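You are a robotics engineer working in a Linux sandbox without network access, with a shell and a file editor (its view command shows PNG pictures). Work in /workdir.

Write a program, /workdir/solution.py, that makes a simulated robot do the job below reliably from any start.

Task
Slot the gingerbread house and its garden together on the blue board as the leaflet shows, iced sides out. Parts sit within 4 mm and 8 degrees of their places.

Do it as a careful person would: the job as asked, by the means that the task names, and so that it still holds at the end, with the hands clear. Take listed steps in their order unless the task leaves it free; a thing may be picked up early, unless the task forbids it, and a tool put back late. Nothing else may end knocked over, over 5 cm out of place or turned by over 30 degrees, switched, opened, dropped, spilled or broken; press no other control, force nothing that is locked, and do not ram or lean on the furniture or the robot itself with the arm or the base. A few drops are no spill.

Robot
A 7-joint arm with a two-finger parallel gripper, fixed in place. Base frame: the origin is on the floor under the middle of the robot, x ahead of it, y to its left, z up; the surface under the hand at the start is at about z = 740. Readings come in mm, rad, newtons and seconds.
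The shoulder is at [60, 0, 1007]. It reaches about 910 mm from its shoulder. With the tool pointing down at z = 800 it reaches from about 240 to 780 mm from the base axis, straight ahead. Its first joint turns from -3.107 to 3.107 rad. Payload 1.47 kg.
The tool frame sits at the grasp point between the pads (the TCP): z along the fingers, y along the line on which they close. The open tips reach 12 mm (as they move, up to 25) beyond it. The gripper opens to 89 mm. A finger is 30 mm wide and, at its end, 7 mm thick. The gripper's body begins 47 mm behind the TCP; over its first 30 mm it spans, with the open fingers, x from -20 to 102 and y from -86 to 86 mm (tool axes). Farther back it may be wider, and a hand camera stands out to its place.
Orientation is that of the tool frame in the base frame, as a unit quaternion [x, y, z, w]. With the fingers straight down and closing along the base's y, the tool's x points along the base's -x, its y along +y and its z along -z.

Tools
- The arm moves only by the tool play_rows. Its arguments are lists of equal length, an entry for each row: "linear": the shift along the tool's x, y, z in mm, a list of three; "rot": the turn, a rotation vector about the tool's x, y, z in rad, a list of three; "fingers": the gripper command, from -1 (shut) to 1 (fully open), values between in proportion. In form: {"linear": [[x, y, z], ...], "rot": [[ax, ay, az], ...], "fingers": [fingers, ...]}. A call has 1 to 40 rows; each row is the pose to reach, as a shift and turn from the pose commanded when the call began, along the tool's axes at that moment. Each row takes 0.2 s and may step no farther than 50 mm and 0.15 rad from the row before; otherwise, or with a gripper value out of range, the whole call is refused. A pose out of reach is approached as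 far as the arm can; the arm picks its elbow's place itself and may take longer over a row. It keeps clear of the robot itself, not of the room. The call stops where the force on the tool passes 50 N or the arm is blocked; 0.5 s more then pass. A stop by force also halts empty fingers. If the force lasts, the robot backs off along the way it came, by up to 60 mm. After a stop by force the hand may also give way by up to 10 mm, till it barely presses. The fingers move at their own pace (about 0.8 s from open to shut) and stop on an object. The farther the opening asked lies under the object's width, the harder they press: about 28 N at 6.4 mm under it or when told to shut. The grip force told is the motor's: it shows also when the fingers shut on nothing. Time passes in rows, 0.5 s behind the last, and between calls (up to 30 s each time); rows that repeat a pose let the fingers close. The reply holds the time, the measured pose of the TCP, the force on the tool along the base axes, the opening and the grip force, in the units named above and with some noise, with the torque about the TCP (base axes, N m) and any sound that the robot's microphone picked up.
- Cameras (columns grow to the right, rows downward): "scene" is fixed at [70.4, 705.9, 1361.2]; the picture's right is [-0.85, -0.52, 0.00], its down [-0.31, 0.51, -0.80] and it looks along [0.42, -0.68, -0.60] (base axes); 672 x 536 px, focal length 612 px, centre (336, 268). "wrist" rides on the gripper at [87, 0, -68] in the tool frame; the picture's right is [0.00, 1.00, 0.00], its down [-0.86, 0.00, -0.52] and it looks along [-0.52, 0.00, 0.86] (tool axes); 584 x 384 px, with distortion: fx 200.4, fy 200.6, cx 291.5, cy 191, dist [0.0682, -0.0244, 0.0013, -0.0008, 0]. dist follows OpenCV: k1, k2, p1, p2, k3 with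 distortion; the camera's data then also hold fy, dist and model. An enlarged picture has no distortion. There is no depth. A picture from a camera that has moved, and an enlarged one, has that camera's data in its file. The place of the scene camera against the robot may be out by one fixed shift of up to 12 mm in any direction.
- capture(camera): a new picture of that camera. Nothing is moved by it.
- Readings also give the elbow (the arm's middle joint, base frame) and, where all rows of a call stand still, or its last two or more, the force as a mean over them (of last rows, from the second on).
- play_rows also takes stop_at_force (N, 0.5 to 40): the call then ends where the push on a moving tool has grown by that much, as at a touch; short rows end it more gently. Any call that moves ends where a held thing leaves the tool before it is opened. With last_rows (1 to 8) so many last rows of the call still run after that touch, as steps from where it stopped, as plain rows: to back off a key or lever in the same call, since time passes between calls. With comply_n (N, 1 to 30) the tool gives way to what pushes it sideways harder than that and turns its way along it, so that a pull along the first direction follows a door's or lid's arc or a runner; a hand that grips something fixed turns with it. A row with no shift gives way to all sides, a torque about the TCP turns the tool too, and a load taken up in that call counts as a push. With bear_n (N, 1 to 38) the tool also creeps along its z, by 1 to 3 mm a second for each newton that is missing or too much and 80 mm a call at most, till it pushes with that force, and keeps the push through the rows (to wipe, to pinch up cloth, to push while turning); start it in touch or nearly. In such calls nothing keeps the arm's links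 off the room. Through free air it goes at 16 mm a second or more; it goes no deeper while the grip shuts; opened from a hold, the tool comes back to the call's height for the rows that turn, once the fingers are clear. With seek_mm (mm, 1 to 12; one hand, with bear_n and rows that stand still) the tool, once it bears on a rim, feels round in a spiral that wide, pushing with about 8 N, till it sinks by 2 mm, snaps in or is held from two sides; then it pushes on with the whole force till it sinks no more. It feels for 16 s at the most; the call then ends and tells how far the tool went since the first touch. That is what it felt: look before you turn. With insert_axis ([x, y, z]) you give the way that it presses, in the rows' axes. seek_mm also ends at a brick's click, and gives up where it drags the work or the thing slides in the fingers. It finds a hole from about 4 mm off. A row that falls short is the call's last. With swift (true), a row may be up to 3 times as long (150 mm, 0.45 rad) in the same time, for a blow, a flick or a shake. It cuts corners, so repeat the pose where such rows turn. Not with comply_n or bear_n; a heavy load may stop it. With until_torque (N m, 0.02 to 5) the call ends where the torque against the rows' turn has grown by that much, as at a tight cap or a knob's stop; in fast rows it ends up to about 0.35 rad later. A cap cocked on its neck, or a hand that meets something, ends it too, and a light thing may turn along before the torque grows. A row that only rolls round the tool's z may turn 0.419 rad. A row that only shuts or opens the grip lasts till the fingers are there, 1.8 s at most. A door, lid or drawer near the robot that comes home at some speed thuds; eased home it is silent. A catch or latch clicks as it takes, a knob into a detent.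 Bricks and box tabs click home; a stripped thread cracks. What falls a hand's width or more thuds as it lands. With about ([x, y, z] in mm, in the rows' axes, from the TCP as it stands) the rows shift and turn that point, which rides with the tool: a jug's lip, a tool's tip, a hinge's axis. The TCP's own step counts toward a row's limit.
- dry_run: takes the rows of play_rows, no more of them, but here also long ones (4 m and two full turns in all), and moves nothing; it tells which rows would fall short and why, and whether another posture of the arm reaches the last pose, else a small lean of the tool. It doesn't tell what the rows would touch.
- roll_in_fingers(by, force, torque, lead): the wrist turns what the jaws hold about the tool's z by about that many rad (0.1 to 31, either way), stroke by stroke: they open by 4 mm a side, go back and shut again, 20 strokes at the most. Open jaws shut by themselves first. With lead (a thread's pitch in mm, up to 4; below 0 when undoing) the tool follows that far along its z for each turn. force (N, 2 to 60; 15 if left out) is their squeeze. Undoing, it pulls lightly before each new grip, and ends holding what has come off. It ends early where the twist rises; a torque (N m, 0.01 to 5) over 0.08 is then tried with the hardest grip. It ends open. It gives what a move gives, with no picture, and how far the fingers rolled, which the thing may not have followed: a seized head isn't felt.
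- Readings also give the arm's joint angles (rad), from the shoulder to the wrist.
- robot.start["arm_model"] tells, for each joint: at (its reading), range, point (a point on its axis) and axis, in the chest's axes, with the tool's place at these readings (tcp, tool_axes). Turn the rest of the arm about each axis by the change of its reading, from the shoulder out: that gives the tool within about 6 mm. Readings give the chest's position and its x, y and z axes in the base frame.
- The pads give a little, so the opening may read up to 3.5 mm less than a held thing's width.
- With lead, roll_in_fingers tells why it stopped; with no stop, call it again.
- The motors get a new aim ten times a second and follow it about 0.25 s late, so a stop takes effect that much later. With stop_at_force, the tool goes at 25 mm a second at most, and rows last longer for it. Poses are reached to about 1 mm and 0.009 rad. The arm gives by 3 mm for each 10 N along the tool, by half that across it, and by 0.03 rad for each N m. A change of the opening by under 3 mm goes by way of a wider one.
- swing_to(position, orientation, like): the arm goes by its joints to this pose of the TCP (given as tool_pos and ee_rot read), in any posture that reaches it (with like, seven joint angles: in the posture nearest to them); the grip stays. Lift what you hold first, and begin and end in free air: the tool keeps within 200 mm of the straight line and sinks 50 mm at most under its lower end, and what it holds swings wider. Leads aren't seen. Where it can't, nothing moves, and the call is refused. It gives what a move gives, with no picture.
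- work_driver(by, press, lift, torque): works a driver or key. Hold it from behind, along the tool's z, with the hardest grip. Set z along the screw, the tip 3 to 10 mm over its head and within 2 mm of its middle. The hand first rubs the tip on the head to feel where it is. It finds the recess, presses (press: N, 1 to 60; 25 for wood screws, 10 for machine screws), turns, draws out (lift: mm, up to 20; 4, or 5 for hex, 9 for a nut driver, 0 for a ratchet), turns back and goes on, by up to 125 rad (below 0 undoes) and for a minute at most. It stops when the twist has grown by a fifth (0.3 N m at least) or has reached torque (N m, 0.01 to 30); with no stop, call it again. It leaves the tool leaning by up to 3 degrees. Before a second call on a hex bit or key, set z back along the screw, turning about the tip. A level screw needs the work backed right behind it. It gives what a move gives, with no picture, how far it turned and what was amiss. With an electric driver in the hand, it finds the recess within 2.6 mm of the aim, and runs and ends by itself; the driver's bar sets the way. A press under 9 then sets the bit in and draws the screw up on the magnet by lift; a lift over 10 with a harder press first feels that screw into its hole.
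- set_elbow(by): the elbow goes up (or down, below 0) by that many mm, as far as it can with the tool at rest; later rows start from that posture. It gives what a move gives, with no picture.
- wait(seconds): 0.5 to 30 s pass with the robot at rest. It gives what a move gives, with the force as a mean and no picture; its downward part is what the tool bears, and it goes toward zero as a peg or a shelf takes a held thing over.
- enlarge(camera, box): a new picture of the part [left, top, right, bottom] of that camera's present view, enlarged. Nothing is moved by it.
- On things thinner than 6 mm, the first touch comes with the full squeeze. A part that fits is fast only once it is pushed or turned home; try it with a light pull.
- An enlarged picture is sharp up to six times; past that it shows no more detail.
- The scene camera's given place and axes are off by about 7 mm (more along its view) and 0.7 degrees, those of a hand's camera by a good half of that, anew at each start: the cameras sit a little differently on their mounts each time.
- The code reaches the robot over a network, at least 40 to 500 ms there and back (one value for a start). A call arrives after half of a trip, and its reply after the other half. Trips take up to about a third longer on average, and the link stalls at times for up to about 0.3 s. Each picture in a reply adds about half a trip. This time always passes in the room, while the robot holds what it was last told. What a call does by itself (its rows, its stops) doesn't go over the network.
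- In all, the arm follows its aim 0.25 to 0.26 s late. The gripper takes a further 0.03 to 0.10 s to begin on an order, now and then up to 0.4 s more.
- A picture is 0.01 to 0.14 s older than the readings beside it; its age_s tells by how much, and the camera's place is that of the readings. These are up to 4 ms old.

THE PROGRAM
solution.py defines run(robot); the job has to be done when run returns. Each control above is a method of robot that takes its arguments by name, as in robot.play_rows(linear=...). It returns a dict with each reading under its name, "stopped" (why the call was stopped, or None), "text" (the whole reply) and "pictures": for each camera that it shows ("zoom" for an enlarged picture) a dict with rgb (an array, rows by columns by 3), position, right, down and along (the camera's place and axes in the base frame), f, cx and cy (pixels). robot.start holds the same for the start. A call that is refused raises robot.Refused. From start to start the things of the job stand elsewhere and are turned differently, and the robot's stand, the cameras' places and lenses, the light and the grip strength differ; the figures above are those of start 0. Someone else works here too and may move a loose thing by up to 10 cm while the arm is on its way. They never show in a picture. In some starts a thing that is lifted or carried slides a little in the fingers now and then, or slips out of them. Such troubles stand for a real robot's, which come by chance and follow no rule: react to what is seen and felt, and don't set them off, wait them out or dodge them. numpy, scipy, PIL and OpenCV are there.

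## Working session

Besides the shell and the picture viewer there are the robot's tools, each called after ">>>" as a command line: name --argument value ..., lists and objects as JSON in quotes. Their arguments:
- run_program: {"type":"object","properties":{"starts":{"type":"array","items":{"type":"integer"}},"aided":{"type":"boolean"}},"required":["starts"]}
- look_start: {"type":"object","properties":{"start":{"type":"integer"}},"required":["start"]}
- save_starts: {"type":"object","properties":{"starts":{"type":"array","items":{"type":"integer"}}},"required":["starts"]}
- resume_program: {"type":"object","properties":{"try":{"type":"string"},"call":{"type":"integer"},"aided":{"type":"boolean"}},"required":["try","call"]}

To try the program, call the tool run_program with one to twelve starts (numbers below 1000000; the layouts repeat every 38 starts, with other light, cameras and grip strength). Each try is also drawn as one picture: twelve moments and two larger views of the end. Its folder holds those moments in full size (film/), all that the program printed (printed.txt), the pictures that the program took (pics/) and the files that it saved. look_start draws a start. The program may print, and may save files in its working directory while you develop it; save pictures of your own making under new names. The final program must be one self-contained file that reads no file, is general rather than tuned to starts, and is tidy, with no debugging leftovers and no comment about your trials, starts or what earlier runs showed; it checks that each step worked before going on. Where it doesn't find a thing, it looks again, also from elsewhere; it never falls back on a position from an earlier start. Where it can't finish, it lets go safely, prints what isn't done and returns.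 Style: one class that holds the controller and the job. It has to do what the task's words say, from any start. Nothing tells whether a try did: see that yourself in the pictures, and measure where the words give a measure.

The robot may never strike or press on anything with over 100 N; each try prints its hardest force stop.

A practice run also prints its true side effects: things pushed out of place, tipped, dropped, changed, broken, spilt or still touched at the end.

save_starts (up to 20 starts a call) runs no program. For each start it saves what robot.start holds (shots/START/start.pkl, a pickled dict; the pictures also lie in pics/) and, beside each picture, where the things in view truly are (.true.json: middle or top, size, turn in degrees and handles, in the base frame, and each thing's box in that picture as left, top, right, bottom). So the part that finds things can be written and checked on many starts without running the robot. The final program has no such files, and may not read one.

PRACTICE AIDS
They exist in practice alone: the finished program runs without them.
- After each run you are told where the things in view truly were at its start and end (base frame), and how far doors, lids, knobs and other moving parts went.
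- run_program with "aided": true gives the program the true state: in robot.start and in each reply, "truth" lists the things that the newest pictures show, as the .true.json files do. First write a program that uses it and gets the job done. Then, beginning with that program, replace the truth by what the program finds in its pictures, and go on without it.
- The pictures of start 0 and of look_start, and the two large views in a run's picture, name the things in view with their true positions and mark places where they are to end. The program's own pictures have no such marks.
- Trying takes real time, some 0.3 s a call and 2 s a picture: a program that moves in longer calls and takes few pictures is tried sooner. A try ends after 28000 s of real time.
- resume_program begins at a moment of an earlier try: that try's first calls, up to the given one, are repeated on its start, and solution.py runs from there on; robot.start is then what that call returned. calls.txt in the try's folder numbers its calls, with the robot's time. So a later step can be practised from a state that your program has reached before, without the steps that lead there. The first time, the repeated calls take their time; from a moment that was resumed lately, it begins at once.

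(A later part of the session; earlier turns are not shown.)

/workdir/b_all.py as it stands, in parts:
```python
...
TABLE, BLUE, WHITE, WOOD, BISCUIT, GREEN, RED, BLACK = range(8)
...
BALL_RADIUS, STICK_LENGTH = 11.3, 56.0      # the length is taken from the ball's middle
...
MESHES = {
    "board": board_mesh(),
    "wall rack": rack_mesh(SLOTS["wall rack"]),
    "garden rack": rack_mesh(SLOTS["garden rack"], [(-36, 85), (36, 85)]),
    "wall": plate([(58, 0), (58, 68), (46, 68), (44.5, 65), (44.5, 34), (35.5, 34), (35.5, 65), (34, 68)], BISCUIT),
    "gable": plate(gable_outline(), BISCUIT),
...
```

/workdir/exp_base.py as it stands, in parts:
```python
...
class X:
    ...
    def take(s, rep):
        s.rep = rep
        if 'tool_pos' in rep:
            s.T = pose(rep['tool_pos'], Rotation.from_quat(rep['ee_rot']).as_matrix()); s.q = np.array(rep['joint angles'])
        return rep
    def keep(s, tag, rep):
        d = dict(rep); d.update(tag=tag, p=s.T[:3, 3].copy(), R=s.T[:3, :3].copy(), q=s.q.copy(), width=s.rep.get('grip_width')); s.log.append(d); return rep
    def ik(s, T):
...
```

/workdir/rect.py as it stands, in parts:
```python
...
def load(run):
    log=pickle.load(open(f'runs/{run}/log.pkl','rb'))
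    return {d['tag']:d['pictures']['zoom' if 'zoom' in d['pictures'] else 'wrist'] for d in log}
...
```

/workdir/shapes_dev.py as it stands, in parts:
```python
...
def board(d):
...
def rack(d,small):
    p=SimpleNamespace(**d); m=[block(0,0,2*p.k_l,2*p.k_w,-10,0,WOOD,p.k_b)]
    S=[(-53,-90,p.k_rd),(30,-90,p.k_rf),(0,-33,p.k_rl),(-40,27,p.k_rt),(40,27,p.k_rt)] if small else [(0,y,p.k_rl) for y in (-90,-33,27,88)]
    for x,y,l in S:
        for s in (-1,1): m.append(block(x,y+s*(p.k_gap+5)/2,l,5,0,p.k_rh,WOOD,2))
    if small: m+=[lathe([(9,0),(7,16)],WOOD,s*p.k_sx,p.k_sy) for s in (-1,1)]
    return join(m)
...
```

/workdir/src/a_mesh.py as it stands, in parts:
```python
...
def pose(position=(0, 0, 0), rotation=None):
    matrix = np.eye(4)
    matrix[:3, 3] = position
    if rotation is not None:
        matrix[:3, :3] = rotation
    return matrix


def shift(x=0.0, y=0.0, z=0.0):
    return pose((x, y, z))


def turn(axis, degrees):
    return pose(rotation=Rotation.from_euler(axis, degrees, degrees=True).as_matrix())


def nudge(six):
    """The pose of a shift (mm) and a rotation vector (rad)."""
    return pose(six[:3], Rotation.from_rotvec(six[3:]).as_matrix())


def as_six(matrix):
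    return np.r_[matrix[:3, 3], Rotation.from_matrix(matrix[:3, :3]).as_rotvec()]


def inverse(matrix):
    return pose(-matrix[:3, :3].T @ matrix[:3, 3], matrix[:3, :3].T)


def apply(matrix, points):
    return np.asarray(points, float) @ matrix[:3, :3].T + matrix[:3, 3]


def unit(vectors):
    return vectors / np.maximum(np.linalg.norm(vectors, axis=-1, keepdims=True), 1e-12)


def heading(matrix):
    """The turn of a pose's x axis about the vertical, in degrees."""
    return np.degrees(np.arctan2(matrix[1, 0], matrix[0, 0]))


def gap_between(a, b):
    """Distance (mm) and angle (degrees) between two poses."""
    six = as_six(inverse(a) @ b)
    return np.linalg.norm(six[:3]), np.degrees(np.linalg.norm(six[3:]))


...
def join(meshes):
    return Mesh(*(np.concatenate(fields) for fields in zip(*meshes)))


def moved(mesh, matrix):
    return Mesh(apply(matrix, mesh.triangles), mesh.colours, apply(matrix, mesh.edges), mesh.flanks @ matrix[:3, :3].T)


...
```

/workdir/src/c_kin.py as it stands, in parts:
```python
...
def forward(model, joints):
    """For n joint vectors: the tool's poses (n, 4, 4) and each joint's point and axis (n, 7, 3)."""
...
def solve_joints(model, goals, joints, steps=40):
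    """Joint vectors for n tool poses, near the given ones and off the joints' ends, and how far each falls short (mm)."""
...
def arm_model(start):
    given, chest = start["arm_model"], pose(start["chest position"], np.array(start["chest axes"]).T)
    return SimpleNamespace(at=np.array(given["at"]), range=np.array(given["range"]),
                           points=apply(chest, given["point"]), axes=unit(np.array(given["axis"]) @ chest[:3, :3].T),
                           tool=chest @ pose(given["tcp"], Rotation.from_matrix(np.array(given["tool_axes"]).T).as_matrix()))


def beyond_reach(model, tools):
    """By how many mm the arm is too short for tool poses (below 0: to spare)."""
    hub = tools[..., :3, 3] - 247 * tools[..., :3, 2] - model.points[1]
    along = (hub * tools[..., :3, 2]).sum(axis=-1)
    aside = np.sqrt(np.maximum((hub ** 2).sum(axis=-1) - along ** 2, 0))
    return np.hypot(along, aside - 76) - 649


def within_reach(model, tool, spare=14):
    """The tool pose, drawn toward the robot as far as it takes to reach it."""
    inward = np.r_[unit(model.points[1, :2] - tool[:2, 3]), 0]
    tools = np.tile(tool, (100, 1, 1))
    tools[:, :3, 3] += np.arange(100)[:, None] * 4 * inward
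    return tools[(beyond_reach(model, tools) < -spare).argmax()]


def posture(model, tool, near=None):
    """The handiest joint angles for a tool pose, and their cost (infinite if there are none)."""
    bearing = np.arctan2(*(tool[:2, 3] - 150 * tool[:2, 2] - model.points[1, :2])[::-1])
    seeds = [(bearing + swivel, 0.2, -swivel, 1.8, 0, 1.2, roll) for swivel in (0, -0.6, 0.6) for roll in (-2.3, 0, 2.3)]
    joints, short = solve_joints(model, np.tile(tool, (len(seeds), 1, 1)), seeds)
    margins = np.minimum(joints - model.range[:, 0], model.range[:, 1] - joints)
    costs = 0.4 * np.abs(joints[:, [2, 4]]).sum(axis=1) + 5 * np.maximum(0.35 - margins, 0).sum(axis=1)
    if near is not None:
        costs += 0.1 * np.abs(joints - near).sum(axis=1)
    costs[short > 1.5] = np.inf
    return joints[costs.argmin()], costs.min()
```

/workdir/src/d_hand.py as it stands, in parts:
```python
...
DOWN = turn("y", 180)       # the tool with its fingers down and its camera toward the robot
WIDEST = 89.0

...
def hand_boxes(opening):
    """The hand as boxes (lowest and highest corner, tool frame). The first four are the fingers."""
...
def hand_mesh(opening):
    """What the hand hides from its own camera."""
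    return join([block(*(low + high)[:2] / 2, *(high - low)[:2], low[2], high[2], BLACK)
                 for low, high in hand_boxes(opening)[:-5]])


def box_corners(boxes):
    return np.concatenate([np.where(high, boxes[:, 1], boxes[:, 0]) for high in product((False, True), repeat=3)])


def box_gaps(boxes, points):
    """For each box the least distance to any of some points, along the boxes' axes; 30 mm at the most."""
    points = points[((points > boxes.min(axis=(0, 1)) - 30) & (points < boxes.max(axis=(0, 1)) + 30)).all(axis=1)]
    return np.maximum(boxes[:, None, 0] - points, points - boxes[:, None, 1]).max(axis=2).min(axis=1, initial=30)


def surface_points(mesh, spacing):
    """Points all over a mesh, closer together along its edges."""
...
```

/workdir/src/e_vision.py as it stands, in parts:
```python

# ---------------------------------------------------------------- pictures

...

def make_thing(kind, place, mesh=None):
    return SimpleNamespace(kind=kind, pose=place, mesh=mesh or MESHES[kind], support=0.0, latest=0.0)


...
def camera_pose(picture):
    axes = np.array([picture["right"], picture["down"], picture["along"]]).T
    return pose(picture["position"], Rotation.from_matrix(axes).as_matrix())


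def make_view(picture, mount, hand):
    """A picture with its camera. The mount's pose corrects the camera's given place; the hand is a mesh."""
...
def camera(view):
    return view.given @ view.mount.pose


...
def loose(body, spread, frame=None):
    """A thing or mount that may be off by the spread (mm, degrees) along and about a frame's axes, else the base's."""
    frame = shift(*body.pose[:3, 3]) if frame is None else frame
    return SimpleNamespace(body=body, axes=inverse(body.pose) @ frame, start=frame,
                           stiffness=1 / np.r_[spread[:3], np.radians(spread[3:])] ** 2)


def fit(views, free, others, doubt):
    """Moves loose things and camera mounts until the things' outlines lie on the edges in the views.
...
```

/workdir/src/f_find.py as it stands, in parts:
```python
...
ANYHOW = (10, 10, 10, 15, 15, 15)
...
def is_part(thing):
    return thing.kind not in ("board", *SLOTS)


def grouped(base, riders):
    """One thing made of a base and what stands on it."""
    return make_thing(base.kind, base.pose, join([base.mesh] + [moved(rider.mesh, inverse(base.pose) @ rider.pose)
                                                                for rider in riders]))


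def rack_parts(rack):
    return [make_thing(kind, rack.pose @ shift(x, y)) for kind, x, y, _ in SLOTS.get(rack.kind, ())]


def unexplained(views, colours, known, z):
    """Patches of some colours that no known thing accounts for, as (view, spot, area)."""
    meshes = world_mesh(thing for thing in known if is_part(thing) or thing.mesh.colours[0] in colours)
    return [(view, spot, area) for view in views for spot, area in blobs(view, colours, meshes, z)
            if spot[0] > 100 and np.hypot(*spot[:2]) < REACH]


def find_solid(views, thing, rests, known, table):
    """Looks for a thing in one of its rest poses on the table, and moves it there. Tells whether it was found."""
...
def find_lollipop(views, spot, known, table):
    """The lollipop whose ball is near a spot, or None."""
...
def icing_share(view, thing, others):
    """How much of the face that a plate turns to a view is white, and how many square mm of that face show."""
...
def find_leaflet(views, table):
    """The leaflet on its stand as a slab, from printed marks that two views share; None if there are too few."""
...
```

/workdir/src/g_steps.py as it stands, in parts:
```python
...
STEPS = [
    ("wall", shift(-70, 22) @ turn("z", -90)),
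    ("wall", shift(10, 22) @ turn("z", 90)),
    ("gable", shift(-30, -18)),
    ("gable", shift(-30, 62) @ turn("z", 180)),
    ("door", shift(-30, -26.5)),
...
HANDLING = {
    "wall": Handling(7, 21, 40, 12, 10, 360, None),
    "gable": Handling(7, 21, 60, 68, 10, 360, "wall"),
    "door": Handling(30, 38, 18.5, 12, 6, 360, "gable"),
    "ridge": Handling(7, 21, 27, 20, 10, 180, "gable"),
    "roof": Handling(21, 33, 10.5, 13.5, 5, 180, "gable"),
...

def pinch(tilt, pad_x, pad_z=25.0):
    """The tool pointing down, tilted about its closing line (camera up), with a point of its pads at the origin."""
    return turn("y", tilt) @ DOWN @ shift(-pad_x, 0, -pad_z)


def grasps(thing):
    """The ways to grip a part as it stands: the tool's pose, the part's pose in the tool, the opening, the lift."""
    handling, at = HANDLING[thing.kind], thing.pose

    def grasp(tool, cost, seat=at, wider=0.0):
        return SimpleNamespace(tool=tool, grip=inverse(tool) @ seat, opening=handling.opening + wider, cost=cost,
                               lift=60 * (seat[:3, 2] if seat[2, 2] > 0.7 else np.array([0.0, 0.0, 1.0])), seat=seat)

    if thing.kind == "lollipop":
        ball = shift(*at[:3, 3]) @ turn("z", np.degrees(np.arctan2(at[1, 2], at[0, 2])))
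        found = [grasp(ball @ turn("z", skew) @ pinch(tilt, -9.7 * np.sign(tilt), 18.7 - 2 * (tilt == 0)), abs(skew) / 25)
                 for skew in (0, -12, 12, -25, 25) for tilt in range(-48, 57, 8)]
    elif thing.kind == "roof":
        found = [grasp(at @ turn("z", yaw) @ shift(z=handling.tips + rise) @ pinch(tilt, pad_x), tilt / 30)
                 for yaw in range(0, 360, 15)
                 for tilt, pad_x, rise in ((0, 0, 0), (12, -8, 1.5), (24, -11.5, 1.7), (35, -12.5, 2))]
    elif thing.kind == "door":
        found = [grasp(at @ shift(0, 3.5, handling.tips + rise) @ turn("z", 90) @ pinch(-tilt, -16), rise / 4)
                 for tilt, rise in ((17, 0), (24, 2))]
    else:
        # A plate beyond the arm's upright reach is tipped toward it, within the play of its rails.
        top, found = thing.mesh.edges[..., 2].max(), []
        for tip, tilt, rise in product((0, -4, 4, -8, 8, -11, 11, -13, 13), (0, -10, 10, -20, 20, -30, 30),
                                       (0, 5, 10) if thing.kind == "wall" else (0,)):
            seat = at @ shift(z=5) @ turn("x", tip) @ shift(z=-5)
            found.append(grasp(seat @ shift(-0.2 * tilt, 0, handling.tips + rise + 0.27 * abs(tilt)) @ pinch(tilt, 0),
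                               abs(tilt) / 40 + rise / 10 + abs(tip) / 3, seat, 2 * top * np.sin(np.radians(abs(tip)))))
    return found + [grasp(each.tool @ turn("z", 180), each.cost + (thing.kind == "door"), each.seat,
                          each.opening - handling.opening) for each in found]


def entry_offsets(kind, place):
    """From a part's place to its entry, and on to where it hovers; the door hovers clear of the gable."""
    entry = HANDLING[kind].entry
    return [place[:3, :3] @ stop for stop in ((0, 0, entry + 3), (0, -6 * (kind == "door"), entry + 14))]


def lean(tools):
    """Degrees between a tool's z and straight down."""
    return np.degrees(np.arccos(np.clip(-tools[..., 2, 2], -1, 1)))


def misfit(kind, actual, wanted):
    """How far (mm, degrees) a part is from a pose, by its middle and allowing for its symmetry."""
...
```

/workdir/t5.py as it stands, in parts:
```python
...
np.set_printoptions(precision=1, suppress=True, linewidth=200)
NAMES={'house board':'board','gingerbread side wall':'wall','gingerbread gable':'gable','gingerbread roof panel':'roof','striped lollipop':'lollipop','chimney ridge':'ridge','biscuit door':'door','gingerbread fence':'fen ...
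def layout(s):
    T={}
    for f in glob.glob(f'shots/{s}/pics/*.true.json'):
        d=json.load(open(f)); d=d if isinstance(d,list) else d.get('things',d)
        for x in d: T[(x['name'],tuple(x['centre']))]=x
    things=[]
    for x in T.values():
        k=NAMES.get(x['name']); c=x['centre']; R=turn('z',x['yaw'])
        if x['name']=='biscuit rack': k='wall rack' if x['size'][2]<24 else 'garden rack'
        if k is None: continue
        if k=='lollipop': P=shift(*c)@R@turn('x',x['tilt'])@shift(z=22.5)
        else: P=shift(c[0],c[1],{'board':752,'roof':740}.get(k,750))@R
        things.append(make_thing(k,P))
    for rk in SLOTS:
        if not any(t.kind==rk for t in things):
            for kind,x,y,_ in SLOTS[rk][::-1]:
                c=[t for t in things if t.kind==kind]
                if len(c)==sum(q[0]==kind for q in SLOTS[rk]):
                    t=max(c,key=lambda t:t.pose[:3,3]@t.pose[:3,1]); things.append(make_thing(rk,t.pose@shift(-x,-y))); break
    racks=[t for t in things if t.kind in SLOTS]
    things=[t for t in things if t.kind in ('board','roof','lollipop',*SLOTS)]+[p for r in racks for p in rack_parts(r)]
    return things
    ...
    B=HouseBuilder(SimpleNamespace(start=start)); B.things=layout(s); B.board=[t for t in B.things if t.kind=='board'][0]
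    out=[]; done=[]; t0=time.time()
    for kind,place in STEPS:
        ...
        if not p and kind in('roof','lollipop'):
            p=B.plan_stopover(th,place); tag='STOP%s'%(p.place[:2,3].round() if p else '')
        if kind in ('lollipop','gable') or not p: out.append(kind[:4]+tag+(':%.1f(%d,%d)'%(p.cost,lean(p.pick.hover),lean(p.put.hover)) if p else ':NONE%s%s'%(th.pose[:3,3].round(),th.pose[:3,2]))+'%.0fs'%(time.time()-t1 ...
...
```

View /workdir/v/a.jpg

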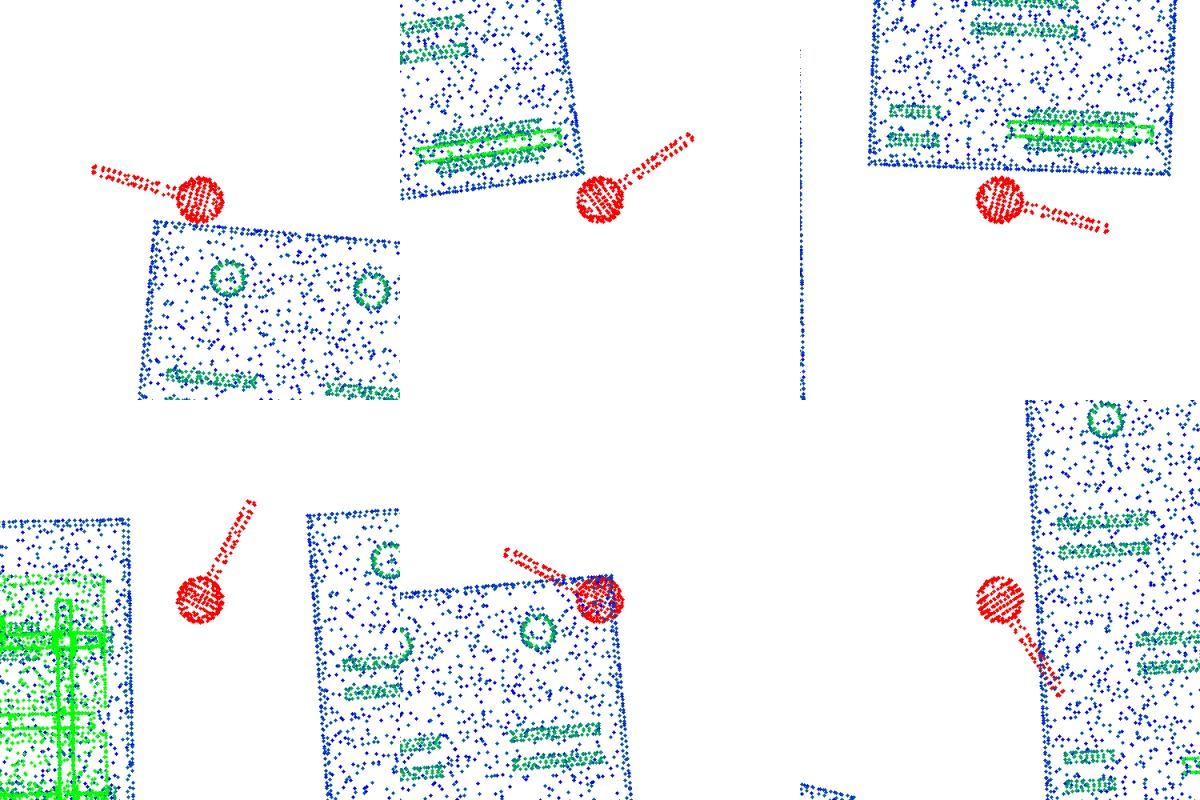

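```bash
cd /workdir && python3 - <<'E'
s=open('src/g_steps.py').read()
a=s.index('def grasps'); b=s.index('def lean(')
s=s[:a]+'''def grasps(thing):
    """The ways to grip a part as it stands: the tool's pose, the part's pose in the tool, the opening, the lift."""
    handling, at, found = HANDLING[thing.kind], thing.pose, []

    def add(tool, cost, seat=at, width=handling.width, opening=handling.opening, twin_cost=0.0):
        lift = 60 * (seat[:3, 2] if seat[2, 2] > 0.7 else UP)
        for each, extra in ((tool, 0.0), (tool @ turn("z", 180), twin_cost)):
            found.append(SimpleNamespace(tool=each, grip=inverse(each) @ seat, width=width, opening=opening,
                                         lift=lift, cost=cost + extra))

    if thing.kind == "lollipop":
        ball = shift(*at[:3, 3]) @ turn("z", np.degrees(np.arctan2(at[1, 2], at[0, 2])))
        seat = ball @ turn("y", np.degrees(np.arccos(min(at[2, 2], 1))))
        for skew, tilt in product(range(-180, 180, 30) if at[2, 2] > 0.7 else (0, -12, 12, -25, 25), range(-48, 57, 8)):
            add(ball @ turn("z", skew) @ pinch(tilt, -9.7 * np.sign(tilt), 18.7 - 2 * (tilt == 0)),
                abs(skew) / 25 * (at[2, 2] <= 0.7), seat)
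        # Where the ball lies against something: by the stick, or with one finger higher than the other.
        for along, tilt in product((31, 38), (0, -12, 12, -24, 24)):
            spot = apply(seat, (0, 0, -along + 10 * np.sign(tilt) * (tilt < 0)))
            add(shift(*spot) @ pose(rotation=ball[:3, :3]) @ pinch(tilt, 0, 21 - 0.27 * abs(tilt)) if not tilt else
                shift(*spot) @ pose(rotation=ball[:3, :3]) @ pinch(tilt, -10 * np.sign(tilt), 21.8), 4, seat, 5, 12)
        for skew, roll in product((0, -12, 12, -25, 25), (-14, 14)):
            add(ball @ turn("z", skew) @ turn("x", roll) @ pinch(0, 0, 21.6), 6 + abs(skew) / 25, seat, opening=29)
    elif thing.kind == "roof":
        for yaw, (tilt, pad_x, rise) in product(range(0, 360, 15), ((0, 0, 0), (12, -8, 1.5), (24, -11.5, 1.7), (35, -12.5, 2))):
            add(at @ turn("z", yaw) @ shift(z=handling.tips + rise) @ pinch(tilt, pad_x), tilt / 30)
    elif thing.kind == "door":
        for tilt, rise in ((17, 0), (24, 2)):
            add(at @ shift(0, 3.5, handling.tips + rise) @ turn("z", 90) @ pinch(-tilt, -16), rise / 4, twin_cost=1.0)
    else:
        # A plate beyond the arm's upright reach is tipped toward it, within the play of its rails.
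        for tip, tilt, rise in product((0, -4, 4, -8, 8, -11, 11, -13, 13), (0, -10, 10, -20, 20, -30, 30),
                                       (0, 5, 10) if thing.kind == "wall" else (0,)):
            seat = at @ shift(z=5) @ turn("x", tip) @ shift(z=-5)
            add(seat @ shift(-0.2 * tilt, 0, handling.tips + rise + 0.27 * abs(tilt)) @ pinch(tilt, 0),
                abs(tilt) / 40 + rise / 10 + abs(tip) / 3, seat,
                opening=handling.opening + 2 * thing.mesh.edges[..., 2].max() * np.sin(np.radians(abs(tip))))
    return found


def seats(kind):
    """The poses, against its place, in which a part can be let go, each with a cost.

    Beyond the arm's upright reach a plate goes in tipped, as deep as the play lets it, and slides home by itself.
    """
    found = [(np.eye(4), 0.0)]
    if kind in GUIDES:
        start, length, play = GUIDES[kind]
        for tip in (-3, 3, -5, 5, -7, 7, -9, 9):
            depth = min(length, 0.9 * play / np.tan(np.radians(abs(tip))))
            pivot = start + depth / 2
            found.append((shift(z=pivot + length - depth) @ turn("x", tip) @ shift(z=-pivot), abs(tip)))
    return [(seat @ turn("z", yaw), cost) for seat, cost in found for yaw in range(0, 360, HANDLING[kind].symmetry)]


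def entry_offsets(kind, seat):
    """From a part's seat to its entry, and on to where it hovers; the door hovers clear of the gable."""
    entry = HANDLING[kind].entry
    return [seat[:3, :3] @ stop for stop in ((0, 0, entry + 3), (0, -6 * (kind == "door"), entry + 14))]


'''+s[b:]
s=s.replace('''

def pinch(''','''
# Where a plate is guided as it goes in: from what height, over what length, and with how much play.
GUIDES = {"wall": (0, 10, 1), "gable": (35, 33, 2), "ridge": (6, 11, 1.8), "short tree": (0, 10, 1),
          "tall tree": (31, 27, 1.8), "fence": (0, 10, 1)}


def pinch(''')
s=s.replace('''            spot = apply(seat, (0, 0, -along + 10 * np.sign(tilt) * (tilt < 0)))
            add(shift(*spot) @ pose(rotation=ball[:3, :3]) @ pinch(tilt, 0, 21 - 0.27 * abs(tilt)) if not tilt else
                shift(*spot) @ pose(rotation=ball[:3, :3]) @ pinch(tilt, -10 * np.sign(tilt), 21.8), 4, seat, 5, 12)
''','''            stick = pose(apply(seat, (0, 0, -along)), ball[:3, :3])
            add(stick @ pinch(tilt, -10 * np.sign(tilt), 21.5 + abs(tilt) / 12), 4, seat, width=5, opening=12)
''').replace("product((31, 38), (0, -12, 12, -24, 24))","product((24, 31, 38), (0, -12, 12, -24, 24))")
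open('src/g_steps.py','w').write(s)
s=open('src/d_hand.py').read()
s=s.replace("WIDEST = 89.0","UP = np.array([0.0, 0.0, 1.0])\nWIDEST = 89.0")
open('src/d_hand.py','w').write(s)
E
cat > src/h_job.py <<'E'


# ---------------------------------------------------------------- the job

TRAVEL_HEIGHT = 180         # of the hand's lowest point over the table: clear of the finished house
STEADY = (3, 3, 0.3, 0.1, 0.1, 2)           # how far a board or rack may be off since it was last seen
STANDING = (4, 4, 1, 3, 3, 4)               # the same for a part
# Rounds of views over the whole table: the camera's radius and height, the tool's tilt, and the bearings.
SURVEYS = [(430, 440, 43, (36, 0, -36)), (560, 340, 38, (-45, -15, 15, 45)), (340, 360, 31, (50, 0, -50))]


class Trouble(Exception):
    """A step didn't work."""


class HouseBuilder:
    """Finds the kit with the hand's camera and slots it together."""

    def __init__(self, robot):
        self.robot = robot
        self.model = arm_model(robot.start)
        self.note(robot.start)
        self.aim, self.opening = self.tool, WIDEST
        self.lenses = [as_six(inverse(self.tool) @ camera_pose(robot.start["pictures"]["wrist"]))]
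        self.mount = SimpleNamespace(pose=np.eye(4))
        self.table = 740.0
        self.board, self.things, self.ground, self.skins = None, [], [], {}
        self.held, self.grip = None, None       # the part in the fingers and its pose in the tool's frame
        self.placed = {}                        # by the number of the step

    # ------------------------------------------------------------ moving

    def note(self, reply):
        self.reply, self.joints = reply, np.array(reply["joint angles"])
        self.tool = pose(reply["tool_pos"], Rotation.from_quat(reply["ee_rot"]).as_matrix())

    def follow(self, poses, step=30.0, **options):
        """Takes the tool straight from pose to pose, in rows of the given lengths. Tells whether it got there."""
        rows = [self.aim]
        for goal, length in zip(poses, np.broadcast_to(step, len(poses))):
            start, six = rows[-1], as_six(inverse(rows[-1]) @ goal)
            count = max(1, int(np.ceil(max(np.linalg.norm(six[:3]) / length, np.linalg.norm(six[3:]) / 0.1))))
            rows += [start @ nudge(six * (k + 1) / count) for k in range(count)]
        for first in range(1, len(rows), 40):
            sixes = np.array([as_six(inverse(self.aim) @ row) for row in rows[first:first + 40]])
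            self.note(self.robot.play_rows(linear=sixes[:, :3].tolist(), rot=sixes[:, 3:].tolist(),
                                           fingers=[2 * self.opening / WIDEST - 1] * len(sixes), **options))
            if self.reply["stopped"]:
                self.aim = self.tool
                return False
            self.aim = self.aim @ nudge(sixes[-1])
        return True

    def glide(self, poses, step=30.0):
        """The same through free air, where nothing should stop it."""
        if not self.follow(poses, step):
            raise Trouble(f"a move was stopped: {self.reply['stopped']}")

    def set_fingers(self, opening):
        if opening != self.opening:
            self.opening = opening
            self.follow([self.aim] * 2)

    def swing(self, tool, joints, splits=3):
        """Takes the tool to a pose by the joints, in two halves over a higher point if the straight way isn't free."""
        way = forward(self.model, np.linspace(self.joints, joints, 25))[0]
        spots = way[:, :3, 3]
        astray = np.linalg.norm(np.cross(spots - spots[0], unit(spots[-1] - spots[0])), axis=1).max()
        heights = [self.lowest(each, self.held, self.grip) for each in way]
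        if splits and (astray > 150 or min(heights) < min(heights[0], heights[-1]) - 20
                       or self.clearance(way[2:-2], self.opening, self.held, self.grip) < 10):
            middle = (self.joints + joints) / 2 - (0, 0.04 * splits, 0, 0, 0, 0, 0)
            self.swing(forward(self.model, middle)[0][0], middle, splits - 1)
            return self.swing(tool, joints, splits - 1)
        try:
            self.note(self.robot.swing_to(position=tool[:3, 3].tolist(), like=joints.tolist(),
                                          orientation=Rotation.from_matrix(tool[:3, :3]).as_quat().tolist()))
        except self.robot.Refused as refusal:
            raise Trouble(f"the arm found no way: {refusal}")
        self.aim = self.tool if self.reply["stopped"] else tool
        if self.reply["stopped"]:
            raise Trouble(f"a swing was stopped: {self.reply['stopped']}")

    def come_down(self, way, opening):
        """Swings to the top of an approach and goes down to where the hand hovers."""
        self.swing(way.top, way.joints)
        self.set_fingers(opening)
        self.glide(way.rise[-2::-1] + [way.hover])

    def withdraw(self, *first):
        """Raises the hand and what it holds to travelling height, by way of some poses."""
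        poses = [*first, *self.rise(first[-1] if first else self.aim, self.held, self.grip)]
        if poses:
            self.glide(poses, [12] * len(first) + [35] * (len(poses) - len(first)))

    # ------------------------------------------------------------ planning

    def skin(self, thing):
        if thing.kind not in self.skins:
            self.skins[thing.kind] = surface_points(thing.mesh, 12 if thing.kind == "leaflet" else 6)
        return self.skins[thing.kind]

    @staticmethod
    def lowest(tool, load=None, grip=None):
        """The height of the lowest point of the hand and its load."""
        points = HAND_CORNERS if load is None else np.r_[HAND_CORNERS, apply(grip, load.mesh.edges[:, 0])]
        return (points @ tool[2, :3]).min() + tool[2, 3]

    def rise(self, tool, load=None, grip=None):
        """The way from a tool pose up to travelling height."""
        height = self.table + TRAVEL_HEIGHT - self.lowest(tool, load, grip)
        return [within_reach(self.model, shift(z=z) @ tool)
                for z in np.linspace(0, height, int(np.ceil(height / 25)) + 1)[1:]] if height > 3 else []

    def clearance(self, tools, opening, load=None, grip=None):
        """The least gap between the hand and its load at some poses and all else. Gaps at the fingers count fourfold.

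        Low down, the hand also keeps off the robot's foot and from going far to the side of the outermost things.
        """
        points = np.concatenate([np.zeros((0, 3))] + [apply(thing.pose, self.skin(thing))
                                                      for thing in self.things if thing is not load])
        spots = np.array(tools)[:, :3, 3]
        points = points[((points > spots.min(axis=0) - 260) & (points < spots.max(axis=0) + 260)).all(axis=1)]
        sides = [spot[1] for spot in self.ground] + [-350, 350]
        boxes = hand_boxes(opening)
        weights, corners, least = np.where(np.arange(len(boxes)) < 4, 4, 1), box_corners(boxes), np.inf
        for tool in tools:
            placed = apply(tool, corners)
            gaps = np.minimum(box_gaps(boxes, apply(inverse(tool), points)),
                              placed[:, 2].reshape(8, -1).min(axis=0) - self.table)
            least = min(least, (gaps * weights).min(),
                        np.linalg.norm(placed[:, :2] - self.model.points[1, :2], axis=1).min() - 110)
            if placed[:, 2].min() < self.table + 150:
                least = min(least, placed[:, 1].min() - min(sides) + 110, max(sides) + 110 - placed[:, 1].max())
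            if load:
                box = np.array([[load.mesh.edges.min(axis=(0, 1)), load.mesh.edges.max(axis=(0, 1))]])
                least = min(least, box_gaps(box, apply(inverse(tool @ grip), points))[0])
            if least < 0:
                break
        return least

    def approach(self, thing, standing, grip, contact, offsets, opening):
        """The way between travelling height and a tool pose at which a part is gripped or let go, with its cost.

        The offsets (in the base frame) are the corners of the first stretch; the last of them is where the hand hovers.
        """
        corners = [contact] + [shift(*offset) @ contact for offset in offsets]
        near = [shift(*(k * (b - a)[:3, 3] / 4)) @ a for a, b in zip(corners, corners[1:]) for k in range(4)]
        way = SimpleNamespace(cost=np.inf, hover=corners[-1])
        actual, thing.pose = thing.pose, standing
        gap = self.clearance(near, opening)
        if gap > 3:
            way.rise = self.rise(way.hover, thing, grip)
            way.top = (corners + way.rise)[-1]
            gap = min(gap, self.clearance([way.hover] + way.rise, opening),
                      self.clearance(way.rise[1:] + [way.top], opening, thing, grip) + 3)
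        thing.pose = actual
        if gap > 3:
            joints, cost = posture(self.model, contact)
            above, short = solve_joints(self.model, np.array([way.hover, way.top]), [joints, joints])
            if short.max() < 1.5:
                way.cost, way.joints = cost + 0.5 * max(0, 10 - gap), above[1]
        return way

    def plan(self, thing, goals):
        """The best way to take a part to one of some goals (pose, cost, offsets); None if there is none."""
        def rough_cost(tool, offset):
            spare = -beyond_reach(self.model, np.array([tool, shift(*offset) @ tool])).max()
            return (lean(tool) / 35) ** 2 + max(0, 25 - spare) / 15 if spare > 5 and lean(tool) < 60 else np.inf

        pairs = []
        for index, grasp in enumerate(grasps(thing)):
            cost = grasp.cost + rough_cost(grasp.tool, grasp.lift)
            stick_shows = thing.kind != "lollipop" or grasp.grip[0, 2] < -0.3
            pairs += [(cost + extra + rough_cost(goal @ inverse(grasp.grip), offsets[-1]), index, grasp, goal, offsets)
                      for goal, extra, offsets in goals if cost < np.inf and (stick_shows or goal[2, 2] < 0.7)]
        picks, best = {}, SimpleNamespace(cost=np.inf)
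        for cost, index, grasp, goal, offsets in sorted(pairs, key=lambda pair: pair[0]):
            if cost >= best.cost - 1:
                break
            if index not in picks:
                picks[index] = self.approach(thing, thing.pose, grasp.grip, grasp.tool, [grasp.lift], grasp.opening)
            cost += picks[index].cost
            if cost < best.cost - 1:
                put = self.approach(thing, goal, grasp.grip, goal @ inverse(grasp.grip), offsets,
                                    min(grasp.opening, HANDLING[thing.kind].opening))
                if cost + put.cost < best.cost:
                    best = SimpleNamespace(cost=cost + put.cost, index=index, grasp=grasp, goal=goal,
                                           pick=picks[index], put=put)
        return best if best.cost < np.inf else None

    def plan_step(self, thing, place):
        """The best way to take a part straight to its place on the board."""
        goals = [(self.board.pose @ place @ seat, cost) for seat, cost in seats(thing.kind)]
        return self.plan(thing, [(goal, cost, entry_offsets(thing.kind, goal)) for goal, cost in goals])

    def free_spots(self, thing):
        """Spots of bare table among the kit that are easy to reach, the roomiest first."""
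        spots = np.mgrid[300:720:15, -500:501:15].reshape(2, -1).T
        outline_of_kit = cv2.convexHull(np.array(self.ground, np.float32))
        spots = spots[[cv2.pointPolygonTest(outline_of_kit, spot.tolist(), True) > 20 for spot in spots]]
        taken = np.concatenate([apply(other.pose, self.skin(other))[:, :2] for other in self.things if other is not thing])
        room = cKDTree(taken).query(spots)[0]
        merit = np.minimum(room, 100) - np.abs(np.linalg.norm(spots - self.model.points[1, :2], axis=1) - 450) / 6
        chosen = []
        for k in np.argsort(-merit):
            if room[k] > 40 and all(np.linalg.norm(spots[k] - other) > 80 for other in chosen):
                chosen.append(spots[k])
        return chosen[:5]

    def plan_stopover(self, thing, place):
        """The best way to lay a part down somewhere from where it can be taken to its place."""
        rest = shift(z=BALL_RADIUS) @ turn("y", -81) @ turn("z", 180) if thing.kind == "lollipop" else np.eye(4)
        lying = thing.pose
        for spot, yaw in product(self.free_spots(thing), (0, -45, 45, -90, 90)):
            stop = shift(*spot, self.table + 1) @ turn("z", np.degrees(np.arctan2(spot[1], spot[0])) + yaw) @ rest
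            thing.pose = stop
            footprint = apply(stop, self.skin(thing))
            crowded = any(cKDTree(apply(other.pose, self.skin(other))).query(footprint)[0].min() < 15
                          for other in self.things if other is not thing)
            onward = not crowded and self.plan_step(thing, place)
            thing.pose = lying
            first = onward and self.plan(thing, [(stop, 0, [4 * UP, 25 * UP])])
            if first:
                return first
        return None

    # ------------------------------------------------------------ looking

    def lens(self):
        """The camera's given pose in the tool's frame."""
        return nudge(np.mean(self.lenses, axis=0))

    def picture(self, points=None):
        """A view from the hand's camera, enlarged round some points."""
        self.note(self.robot.wait(seconds=0.5))
        wrist = self.robot.start["pictures"]["wrist"]
        size = np.array(wrist["rgb"].shape[1::-1])
        middle = half = size / 2
        if points is not None:
            local = apply(inverse(self.tool @ self.lens() @ self.mount.pose), points)
            pixels = np.clip((wrist["cx"], wrist["cy"]) + wrist["f"] * local[:, :2] / np.maximum(local[:, 2:], 20), 0, size)
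            half = size * np.clip((np.ptp(pixels, axis=0) / size).max() * 0.55, 0.09, 0.5)
            middle = np.clip((pixels.min(axis=0) + pixels.max(axis=0)) / 2, half, size - half)
        box = np.r_[middle - half, middle + half].round().astype(int).tolist()
        picture = self.robot.enlarge(camera="wrist", box=box)["pictures"]["zoom"]
        self.lenses.append(as_six(inverse(self.tool) @ camera_pose(picture)))
        tool = camera_pose(picture) @ inverse(self.lens())
        view = make_view(picture, self.mount, moved(hand_mesh(self.reply["grip_width"]), tool))
        view.tool = tool
        return view

    def look(self, points, toward, distance=240):
        """A view of some points from travelling height, as nearly from the given direction as the arm allows."""
        target = (points.min(axis=0) + points.max(axis=0)) / 2
        homeward = unit(np.r_[self.model.points[1, :2] - target[:2], 0])
        options = []
        for blend, roll in product((0, 0.3, 0.6, 1.0, 1.5), range(0, 360, 20)):
            along = -unit(unit(toward) + blend * (homeward + 0.5 * UP))
            right = unit(np.cross(along, (1, 0, 0)))
            tool = pose(target - distance * along, np.c_[right, np.cross(along, right), along])
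            tool = tool @ turn("z", roll) @ inverse(self.lens())
            tool = shift(*along / along[2] * max(0, self.table + TRAVEL_HEIGHT - self.lowest(tool))) @ tool
            if beyond_reach(self.model, tool) < -15 and lean(tool) < 65:
                options.append((4 * blend + (lean(tool) / 30) ** 2, tool))
        best = (np.inf, None, None)
        for cost, tool in sorted(options, key=lambda option: option[0]):
            if cost < best[0] - 1 and self.clearance([tool], WIDEST) > 15:
                joints, more = posture(self.model, tool, self.joints)
                best = min(best, (cost + more, tool, joints), key=lambda option: option[0])
        if best[1] is None:
            raise Trouble("there is no pose to look from")
        self.set_fingers(WIDEST)
        self.swing(*best[1:])
        return self.picture(points)

    def survey(self, radius, height, tilt, bearings):
        views = []
        self.set_fingers(WIDEST)
        for bearing in sorted(bearings, reverse=self.tool[1, 3] > 0):
            spot = shift(*self.model.points[1, :2]) @ turn("z", bearing) @ shift(radius, 0, self.table + height)
            tool = spot @ turn("z", 180) @ turn("y", tilt) @ DOWN @ shift(*-self.lens()[:3, 3])
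            tool = within_reach(self.model, tool)
            self.swing(tool, posture(self.model, tool, self.joints)[0])
            views.append(self.picture())
        return views

    def riders(self, base):
        return [thing for thing in self.things if thing.base is base]

    def measure(self, views, base, parts, doubt):
        """Fits some loose parts to the views, and with them the board or rack, whose other parts go along."""
        before = base and base.pose
        fit(views, ([loose(base, STEADY)] if base else []) + parts, self.things, doubt)
        for rider in self.riders(base) if base else ():
            if all(rider is not play.body for play in parts):
                rider.pose = base.pose @ inverse(before) @ rider.pose

    def find(self, views, kind):
        """Looks for one more thing of a kind that lies on the table, and adds it with what stands in it."""
        if kind == "lollipop":
            patches = [patch for patch in unexplained(views, [RED], self.things, self.table + BALL_RADIUS) if patch[2] > 60]
            found = [find_lollipop(views, spot, self.things, self.table)
                     for _, spot, _ in sorted(patches, key=lambda patch: abs(patch[2] - 400))[:6]]
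            thing = max(filter(None, found), key=lambda each: each.support, default=None)
        else:
            thing = make_thing(kind, np.eye(4))
            whole = grouped(thing, rack_parts(thing))
            thing = make_thing(kind, whole.pose) if find_solid(views, whole, [np.eye(4)], self.things, self.table) else None
        if thing:
            self.things += [thing, *rack_parts(thing)]
            self.ground += apply(thing.pose, thing.mesh.edges[:, 0])[:, :2].tolist()
        return thing

    def find_all(self, views, kinds):
        """Finds things of these kinds, with more rounds of views as long as some are missing."""
        for more in [None] + SURVEYS[1:]:
            seen = self.survey(*more) if more else views
            kinds = [kind for kind in kinds if not self.find(seen, kind)]
            if not kinds:
                return
        print("Not found:", ", ".join(kinds))

    def calibrate(self, views):
        """Finds where the camera really sits on the hand, from views of the board from several sides."""
        corners = apply(self.board.pose, box_corners(np.array([[(-110, -80, 0), (110, 80, 0)]])))
        outward = np.degrees(np.arctan2(*self.board.pose[1::-1, 3]))
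        for bearing, slope in ((-90, 0.6), (0, 0.6), (90, 0.6), (180, 0.05)):
            views = views + [self.look(corners, apply(turn("z", outward + bearing), (slope, 0, 1)), 300)]
        bases = [thing for thing in self.things if not is_part(thing)]
        wholes = [grouped(base, self.riders(base)) for base in bases]
        for whole in wholes:
            whole.pose = shift(*whole.pose[:3, 3]) @ turn("z", heading(whole.pose))
        fit(views, [loose(self.mount, (4, 4, 8, 0.6, 0.6, 0.6))] + [loose(whole, (20, 20, 20, 0.1, 0.1, 3)) for whole in wholes],
            [thing for thing in self.things if thing.kind == "leaflet"], 16)
        if wholes[0].support < 0.6:
            raise Trouble("the board didn't show as it should")
        self.table = wholes[0].pose[2, 3] - 12
        for base, whole in zip(bases, wholes):
            whole.pose[2, 3] = self.table + (12 if base is self.board else 10)
            for thing in self.riders(base) + [base]:
                thing.pose = whole.pose @ inverse(base.pose) @ thing.pose

    def get_bearings(self):
        views = self.survey(*SURVEYS[0])
        self.things += filter(None, [find_leaflet(views, self.table)])
        self.find_all(views, ["board", "wall rack", "garden rack"])
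        self.board = next((thing for thing in self.things if thing.kind == "board"), None)
        if self.board is None:
            raise Trouble("there is no board")
        self.calibrate(views)
        self.find_all(views, ["roof", "roof", "lollipop", "lollipop"])

    def inspect(self, thing):
        """Measures a part from close by and checks which side is iced. Returns the views."""
        points = extent(thing, 15 if thing.base is None else 35)
        face = thing.pose[:3, 1] * np.sign(thing.pose[:2, 1] @ (self.model.points[1, :2] - thing.pose[:2, 3]))
        if thing.kind == "lollipop":
            across = unit(np.cross(thing.pose[:3, 2], UP) + 1e-3)
            views = [self.look(points, UP + side * 0.45 * across) for side in (-1, 1)]
        else:
            views = [self.look(points, UP + (thing.kind != "roof") * face)]
        self.measure(views, thing.base, [loose(thing, ANYHOW if thing.kind == "lollipop" else STANDING)], 6)
        if min(each.latest for each in (thing, thing.base or thing)) < 0.5:
            raise Trouble(f"the {thing.kind} isn't where it was")
        if HANDLING[thing.kind].symmetry == 360:
            share, area = icing_share(views[0], thing, self.things)
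            if area > 300 and (share > 0.012) != (thing.pose[:3, 1] @ (camera(views[0]) - thing.pose)[:3, 3] < 0):
                thing.pose = thing.pose @ turn("z", 180)
        return views

    # ------------------------------------------------------------ handling

    def pick(self, thing, views, plan):
        self.come_down(plan.pick, plan.grasp.opening)
        views = views + [self.picture(extent(thing, 15))]
        self.measure(views, None, [loose(thing, STANDING)], 3)
        if thing.latest < 0.45:
            raise Trouble(f"the {thing.kind} isn't where it was")
        grasp = grasps(thing)[plan.index]
        contact = self.aim @ inverse(views[-1].tool) @ grasp.tool
        hover, close = shift(*grasp.lift) @ contact, shift(*grasp.lift / 10) @ contact
        self.follow([hover, close, contact], (10, 5, 2), stop_at_force=5)
        if gap_between(self.aim, contact)[0] > 2.5:
            self.withdraw(shift(*grasp.lift) @ self.aim)
            raise Trouble(f"the fingers met something on the way to the {thing.kind}")
        self.set_fingers(0.0)
        if not grasp.width - 4.5 < self.reply["grip_width"] < grasp.width + 5:
            self.set_fingers(grasp.opening)
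            self.withdraw(hover)
            raise Trouble(f"the fingers didn't shut on the {thing.kind}")
        self.held, self.grip, thing.base = thing, grasp.grip, None
        self.withdraw(hover)

    def let_go(self, opening, *way_out):
        self.held.pose = self.tool @ self.grip
        self.held = self.grip = None
        self.set_fingers(opening)
        self.withdraw(*way_out)

    def lay_down(self, plan):
        self.come_down(plan.put, self.opening)
        self.follow([shift(z=4) @ plan.goal @ inverse(self.grip), plan.goal @ inverse(self.grip)], (5, 2), stop_at_force=3)
        self.let_go(plan.grasp.opening, shift(z=25) @ self.aim)

    def mates(self, kind):
        """The placed parts that a kind of part slots into, with their places."""
        return [(thing, STEPS[step][1]) for step, thing in self.placed.items() if thing.kind == HANDLING[kind].mate]

    def line_up(self, seat):
        """Measures the held part and the board in one view. Returns the part's goal and the pose to command for it."""
        thing, mates = self.held, self.mates(self.held.kind)
        thing.pose = self.tool @ self.grip
        goal = self.board.pose @ seat
        view = self.picture(np.r_[extent(thing, 5), extent(make_thing(thing.kind, goal), 45)])
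        thing.pose = view.tool @ self.grip
        spread = (6, 0.3, 6, 10, 10, 10) if thing.kind in ("roof", "lollipop") else (6, 0.3, 6, 0.5, 10, 0.5)
        self.measure([view], self.board, [loose(thing, spread, view.tool)]
                     + [loose(mate, (0.5, 0.5, 0.1, 0.5, 0.5, 0.5)) for mate, _ in mates], 5)
        if self.board.latest < 0.5 or thing.latest < 0.3:
            raise Trouble(f"the {thing.kind} and the board didn't show as they should")
        self.grip = inverse(view.tool) @ thing.pose
        goal = self.board.pose @ seat
        drifts = [mate_drift(mate, self.board.pose @ place, goal) for mate, place in mates]
        if thing.kind != "door" and drifts:
            goal = shift(*np.mean(drifts, axis=0)) @ goal
        return goal, self.aim @ inverse(view.tool) @ goal @ inverse(self.grip)

    def slot_in(self, plan):
        thing, handling = self.held, HANDLING[self.held.kind]
        seat = inverse(self.board.pose) @ plan.goal
        self.come_down(plan.put, self.opening)
        for aside in ((0, 0), (0, 0), (0, 1.2), (0, -1.2), (1.2, 0), (-1.2, 0)):
            goal, contact = self.line_up(seat)
            axis, contact = goal[:3, 2], shift(*goal[:3, :2] @ aside) @ contact
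            entry, hover = (shift(*offset) @ contact for offset in entry_offsets(thing.kind, goal))
            self.glide([hover, entry], 8)
            depths = (handling.entry - 5, 4, -1.0)
            self.follow([shift(*axis * depth) @ contact for depth in depths], (2, 5, 2), stop_at_force=handling.push)
            if (self.tool - contact)[:3, 3] @ axis < 3:
                self.let_go(handling.opening, entry, hover)
                thing.base = self.board
                return
            self.glide([entry, hover], 8)
        raise Trouble(f"the {thing.kind} wouldn't go in")

    def check(self, step, thing):
        """Looks whether a part sits in the place of a step."""
        place = self.board.pose @ STEPS[step][1]
        outward = {"roof": 0.3 * place[:3, 2], "lollipop": -self.board.pose[:3, 1]}.get(thing.kind, -place[:3, 1])
        view = self.look(extent(make_thing(thing.kind, place), 30), UP + 0.8 * outward)
        self.measure([view], self.board, [loose(thing, (3, 3, 3, 4, 4, 4))]
                     + [loose(mate, (0.5, 0.5, 0.1, 0.5, 0.5, 0.5)) for mate, _ in self.mates(thing.kind)], 5)
        distance, angle = misfit(thing.kind, thing.pose, self.board.pose @ STEPS[step][1])
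        if thing.latest < 0.5 or distance > 3.2 or angle > 6.5:
            raise Trouble(f"the {thing.kind} doesn't sit in its place")

    def do_step(self, step):
        kind, place = STEPS[step]
        spare = [thing for thing in self.things
                 if thing.kind == kind and all(thing is not other for other in self.placed.values())]
        if not spare:
            raise Trouble(f"there is no {kind}")
        thing = spare[0]
        views = self.inspect(thing)
        plan = self.plan_step(thing, place)
        if plan is None and kind in ("roof", "lollipop"):
            plan = self.plan_stopover(thing, place)
            if plan:
                self.pick(thing, views, plan)
                self.lay_down(plan)
                views = self.inspect(thing)
                plan = self.plan_step(thing, place)
        if plan is None:
            raise Trouble(f"the {kind} can't be reached")
        self.pick(thing, views, plan)
        self.slot_in(plan)
        self.check(step, thing)
        self.placed[step] = thing

    def build(self):
        try:
            self.get_bearings()
            for step in range(len(STEPS)):
                self.do_step(step)
        except Trouble as trouble:
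            print("Stopped:", trouble)


def run(robot):
    HouseBuilder(robot).build()
E
python3 - <<'E'
s=open('/workdir/src/d_hand.py').read()
s=s.replace('''def box_gaps(''','''HAND_CORNERS = box_corners(hand_boxes(30))


def box_gaps(''')
open('/workdir/src/d_hand.py','w').write(s)
s=open('/workdir/src/e_vision.py').read()
s=s.replace('''def make_thing(kind, place, mesh=None):
    return SimpleNamespace(kind=kind, pose=place, mesh=mesh or MESHES[kind], support=0.0, latest=0.0)
''','''def make_thing(kind, place, mesh=None, base=None):
    """Something on the table; base is the rack or board that it stands in."""
    return SimpleNamespace(kind=kind, pose=place, mesh=mesh or MESHES[kind], base=base, support=0.0, latest=0.0)


def extent(thing, margin):
    """The corners of a box round a thing."""
    box = [thing.mesh.edges.min(axis=(0, 1)) - margin, thing.mesh.edges.max(axis=(0, 1)) + margin]
    return apply(thing.pose, box_corners(np.array([box])))
''')
s=s.replace('''    frame = shift(*body.pose[:3, 3]) if frame is None else frame
''','''    frame = shift(*body.pose[:3, 3]) if frame is None else frame
''')
open('/workdir/src/e_vision.py','w').write(s)
s=open('/workdir/src/f_find.py').read()
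s=s.replace("make_thing(kind, rack.pose @ shift(x, y))","make_thing(kind, rack.pose @ shift(x, y), base=rack)")
open('/workdir/src/f_find.py','w').write(s)
s=open('/workdir/src/g_steps.py').read()
s+='''

def mate_drift(mate, place, goal):
    """How far a placed part is to the side of its place, up where it meets a part that goes to the goal."""
    actual = min((mate.pose @ turn("z", yaw) for yaw in range(0, 360, HANDLING[mate.kind].symmetry)),
                 key=lambda each: gap_between(each, place)[1])
    meeting = (apply(inverse(place), goal[:3, 3])[0], 0, 0.9 * mate.mesh.edges[..., 2].max())
    return np.clip(apply(actual, meeting) - apply(place, meeting), -2, 2) * (1, 1, 0)
'''
open('/workdir/src/g_steps.py','w').write(s)
s=open('/workdir/t5.py').read()
s=s.replace("    out=[]; done=[]; t0=time.time()","    B.ground=[p for t in B.things for p in apply(t.pose,t.mesh.edges[:,0])[:,:2].tolist()]\n    out=[]; done=[]; t0=time.time()").replace("p.place[","p.goal[")
open('/workdir/t5.py','w').write(s)
E
(python3 t5.py 1 5 9 10 12 13 14 16 22 23 24 > f1.txt &  python3 t5.py 25 27 29 31 32 33 34 35 36 37 > f2.txt; wait); cat f1.txt f2.txt | sed -E 's/[a-z]{4}:0\.[0-4]\(0,0\)0s //g'
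```

```text
1 [530.   8.] -99 lollSTOP[ 405. -425.]:0.5(15,15)0s loll:4.2(39,40)1s 6s
5 [477. -43.] 13 lollSTOP[ 480. -485.]:4.0(0,0)2s loll:5.4(31,49)1s 8s
9 [376. -54.] 4 loll:4.4(31,49)1s lollSTOP[360. 340.]:1.7(23,23)0s 14s
10 [510. -60.] -23 gabl:0.6(10,10)0s gabl:3.7(12,10)0s loll:3.9(39,41)0s loll:5.1(48,45)1s 6s
12 [542. -14.] -95 lollSTOP[ 465. -440.]:0.0(0,0)2s lollSTOP[ 465. -440.]:4.1(15,27)1s 7s
13 [525. -89.] -98 lollSTOP[435. 325.]:2.8(32,31)1s loll:4.2(39,40)1s 6s
14 [622.  58.] 2 gabl:2.3(4,0)0s gabl:5.7(13,0)0s loll:6.8(31,49)1s loll:4.0(39,41)0s 6s
16 [588.   4.] -87 lollSTOP[ 510. -425.]:2.4(15,15)0s lollSTOP[ 510. -425.]:0.7(15,15)1s 6s
22 [466.  90.] -5 gabl:0.8(0,0)0s loll:3.0(31,37)0s lollSTOP[ 345. -185.]:1.3(0,0)1s 6s
23 [491.   8.] -83 lollSTOP[ 495. -410.]:0.6(15,15)0s loll:3.1(31,38)1s 6s
24 [468. -43.] 174 lollSTOP[390. 310.]:0.0(0,0)0s loll:3.0(31,38)0s 5s
25 [550.   0.] 93 loll:5.1(39,31)1s lollSTOP[ 390. -350.]:0.2(0,0)0s 6s
27 [559.  67.] 158 gabl:3.0(20,19)0s loll:3.1(39,41)0s loll:2.9(39,41)0s 5s
29 [734.  -5.] -92 gabl:9.6(3,7)0s loll:3.4(39,41)0s lollSTOP[510.  -5.]:5.3(40,39)0s 5s
31 [ 479. -116.] 163 loll:3.5(23,56)0s lollSTOP[450. 310.]:4.0(0,0)2s 7s
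32 [405. -11.] 10 loll:4.8(23,57)1s loll:3.3(23,56)0s 12s
33 [548. -31.] -179 gabl:0.7(0,0)0s lollSTOP[675. 175.]:1.1(15,15)1s loll:3.8(39,41)0s 6s
34 [568.  36.] 176 gabl:1.0(10,10)0s loll:3.5(39,41)0s lollSTOP[ 360. -335.]:0.2(8,8)0s 6s
35 [499.  52.] 91 loll:10.8(55,33)3s lollSTOP[390. 445.]:7.0(0,0)2s 9s
36 [544.  23.] 167 gabl:1.0(0,0)0s loll:3.3(39,41)0s lollSTOP[ 450. -140.]:1.7(15,15)1s 6s
37 [611.  -5.] -180 gabl:0.9(9,9)0s lollSTOP[585. 370.]:1.2(15,15)0s loll:3.3(39,41)0s 5s
```

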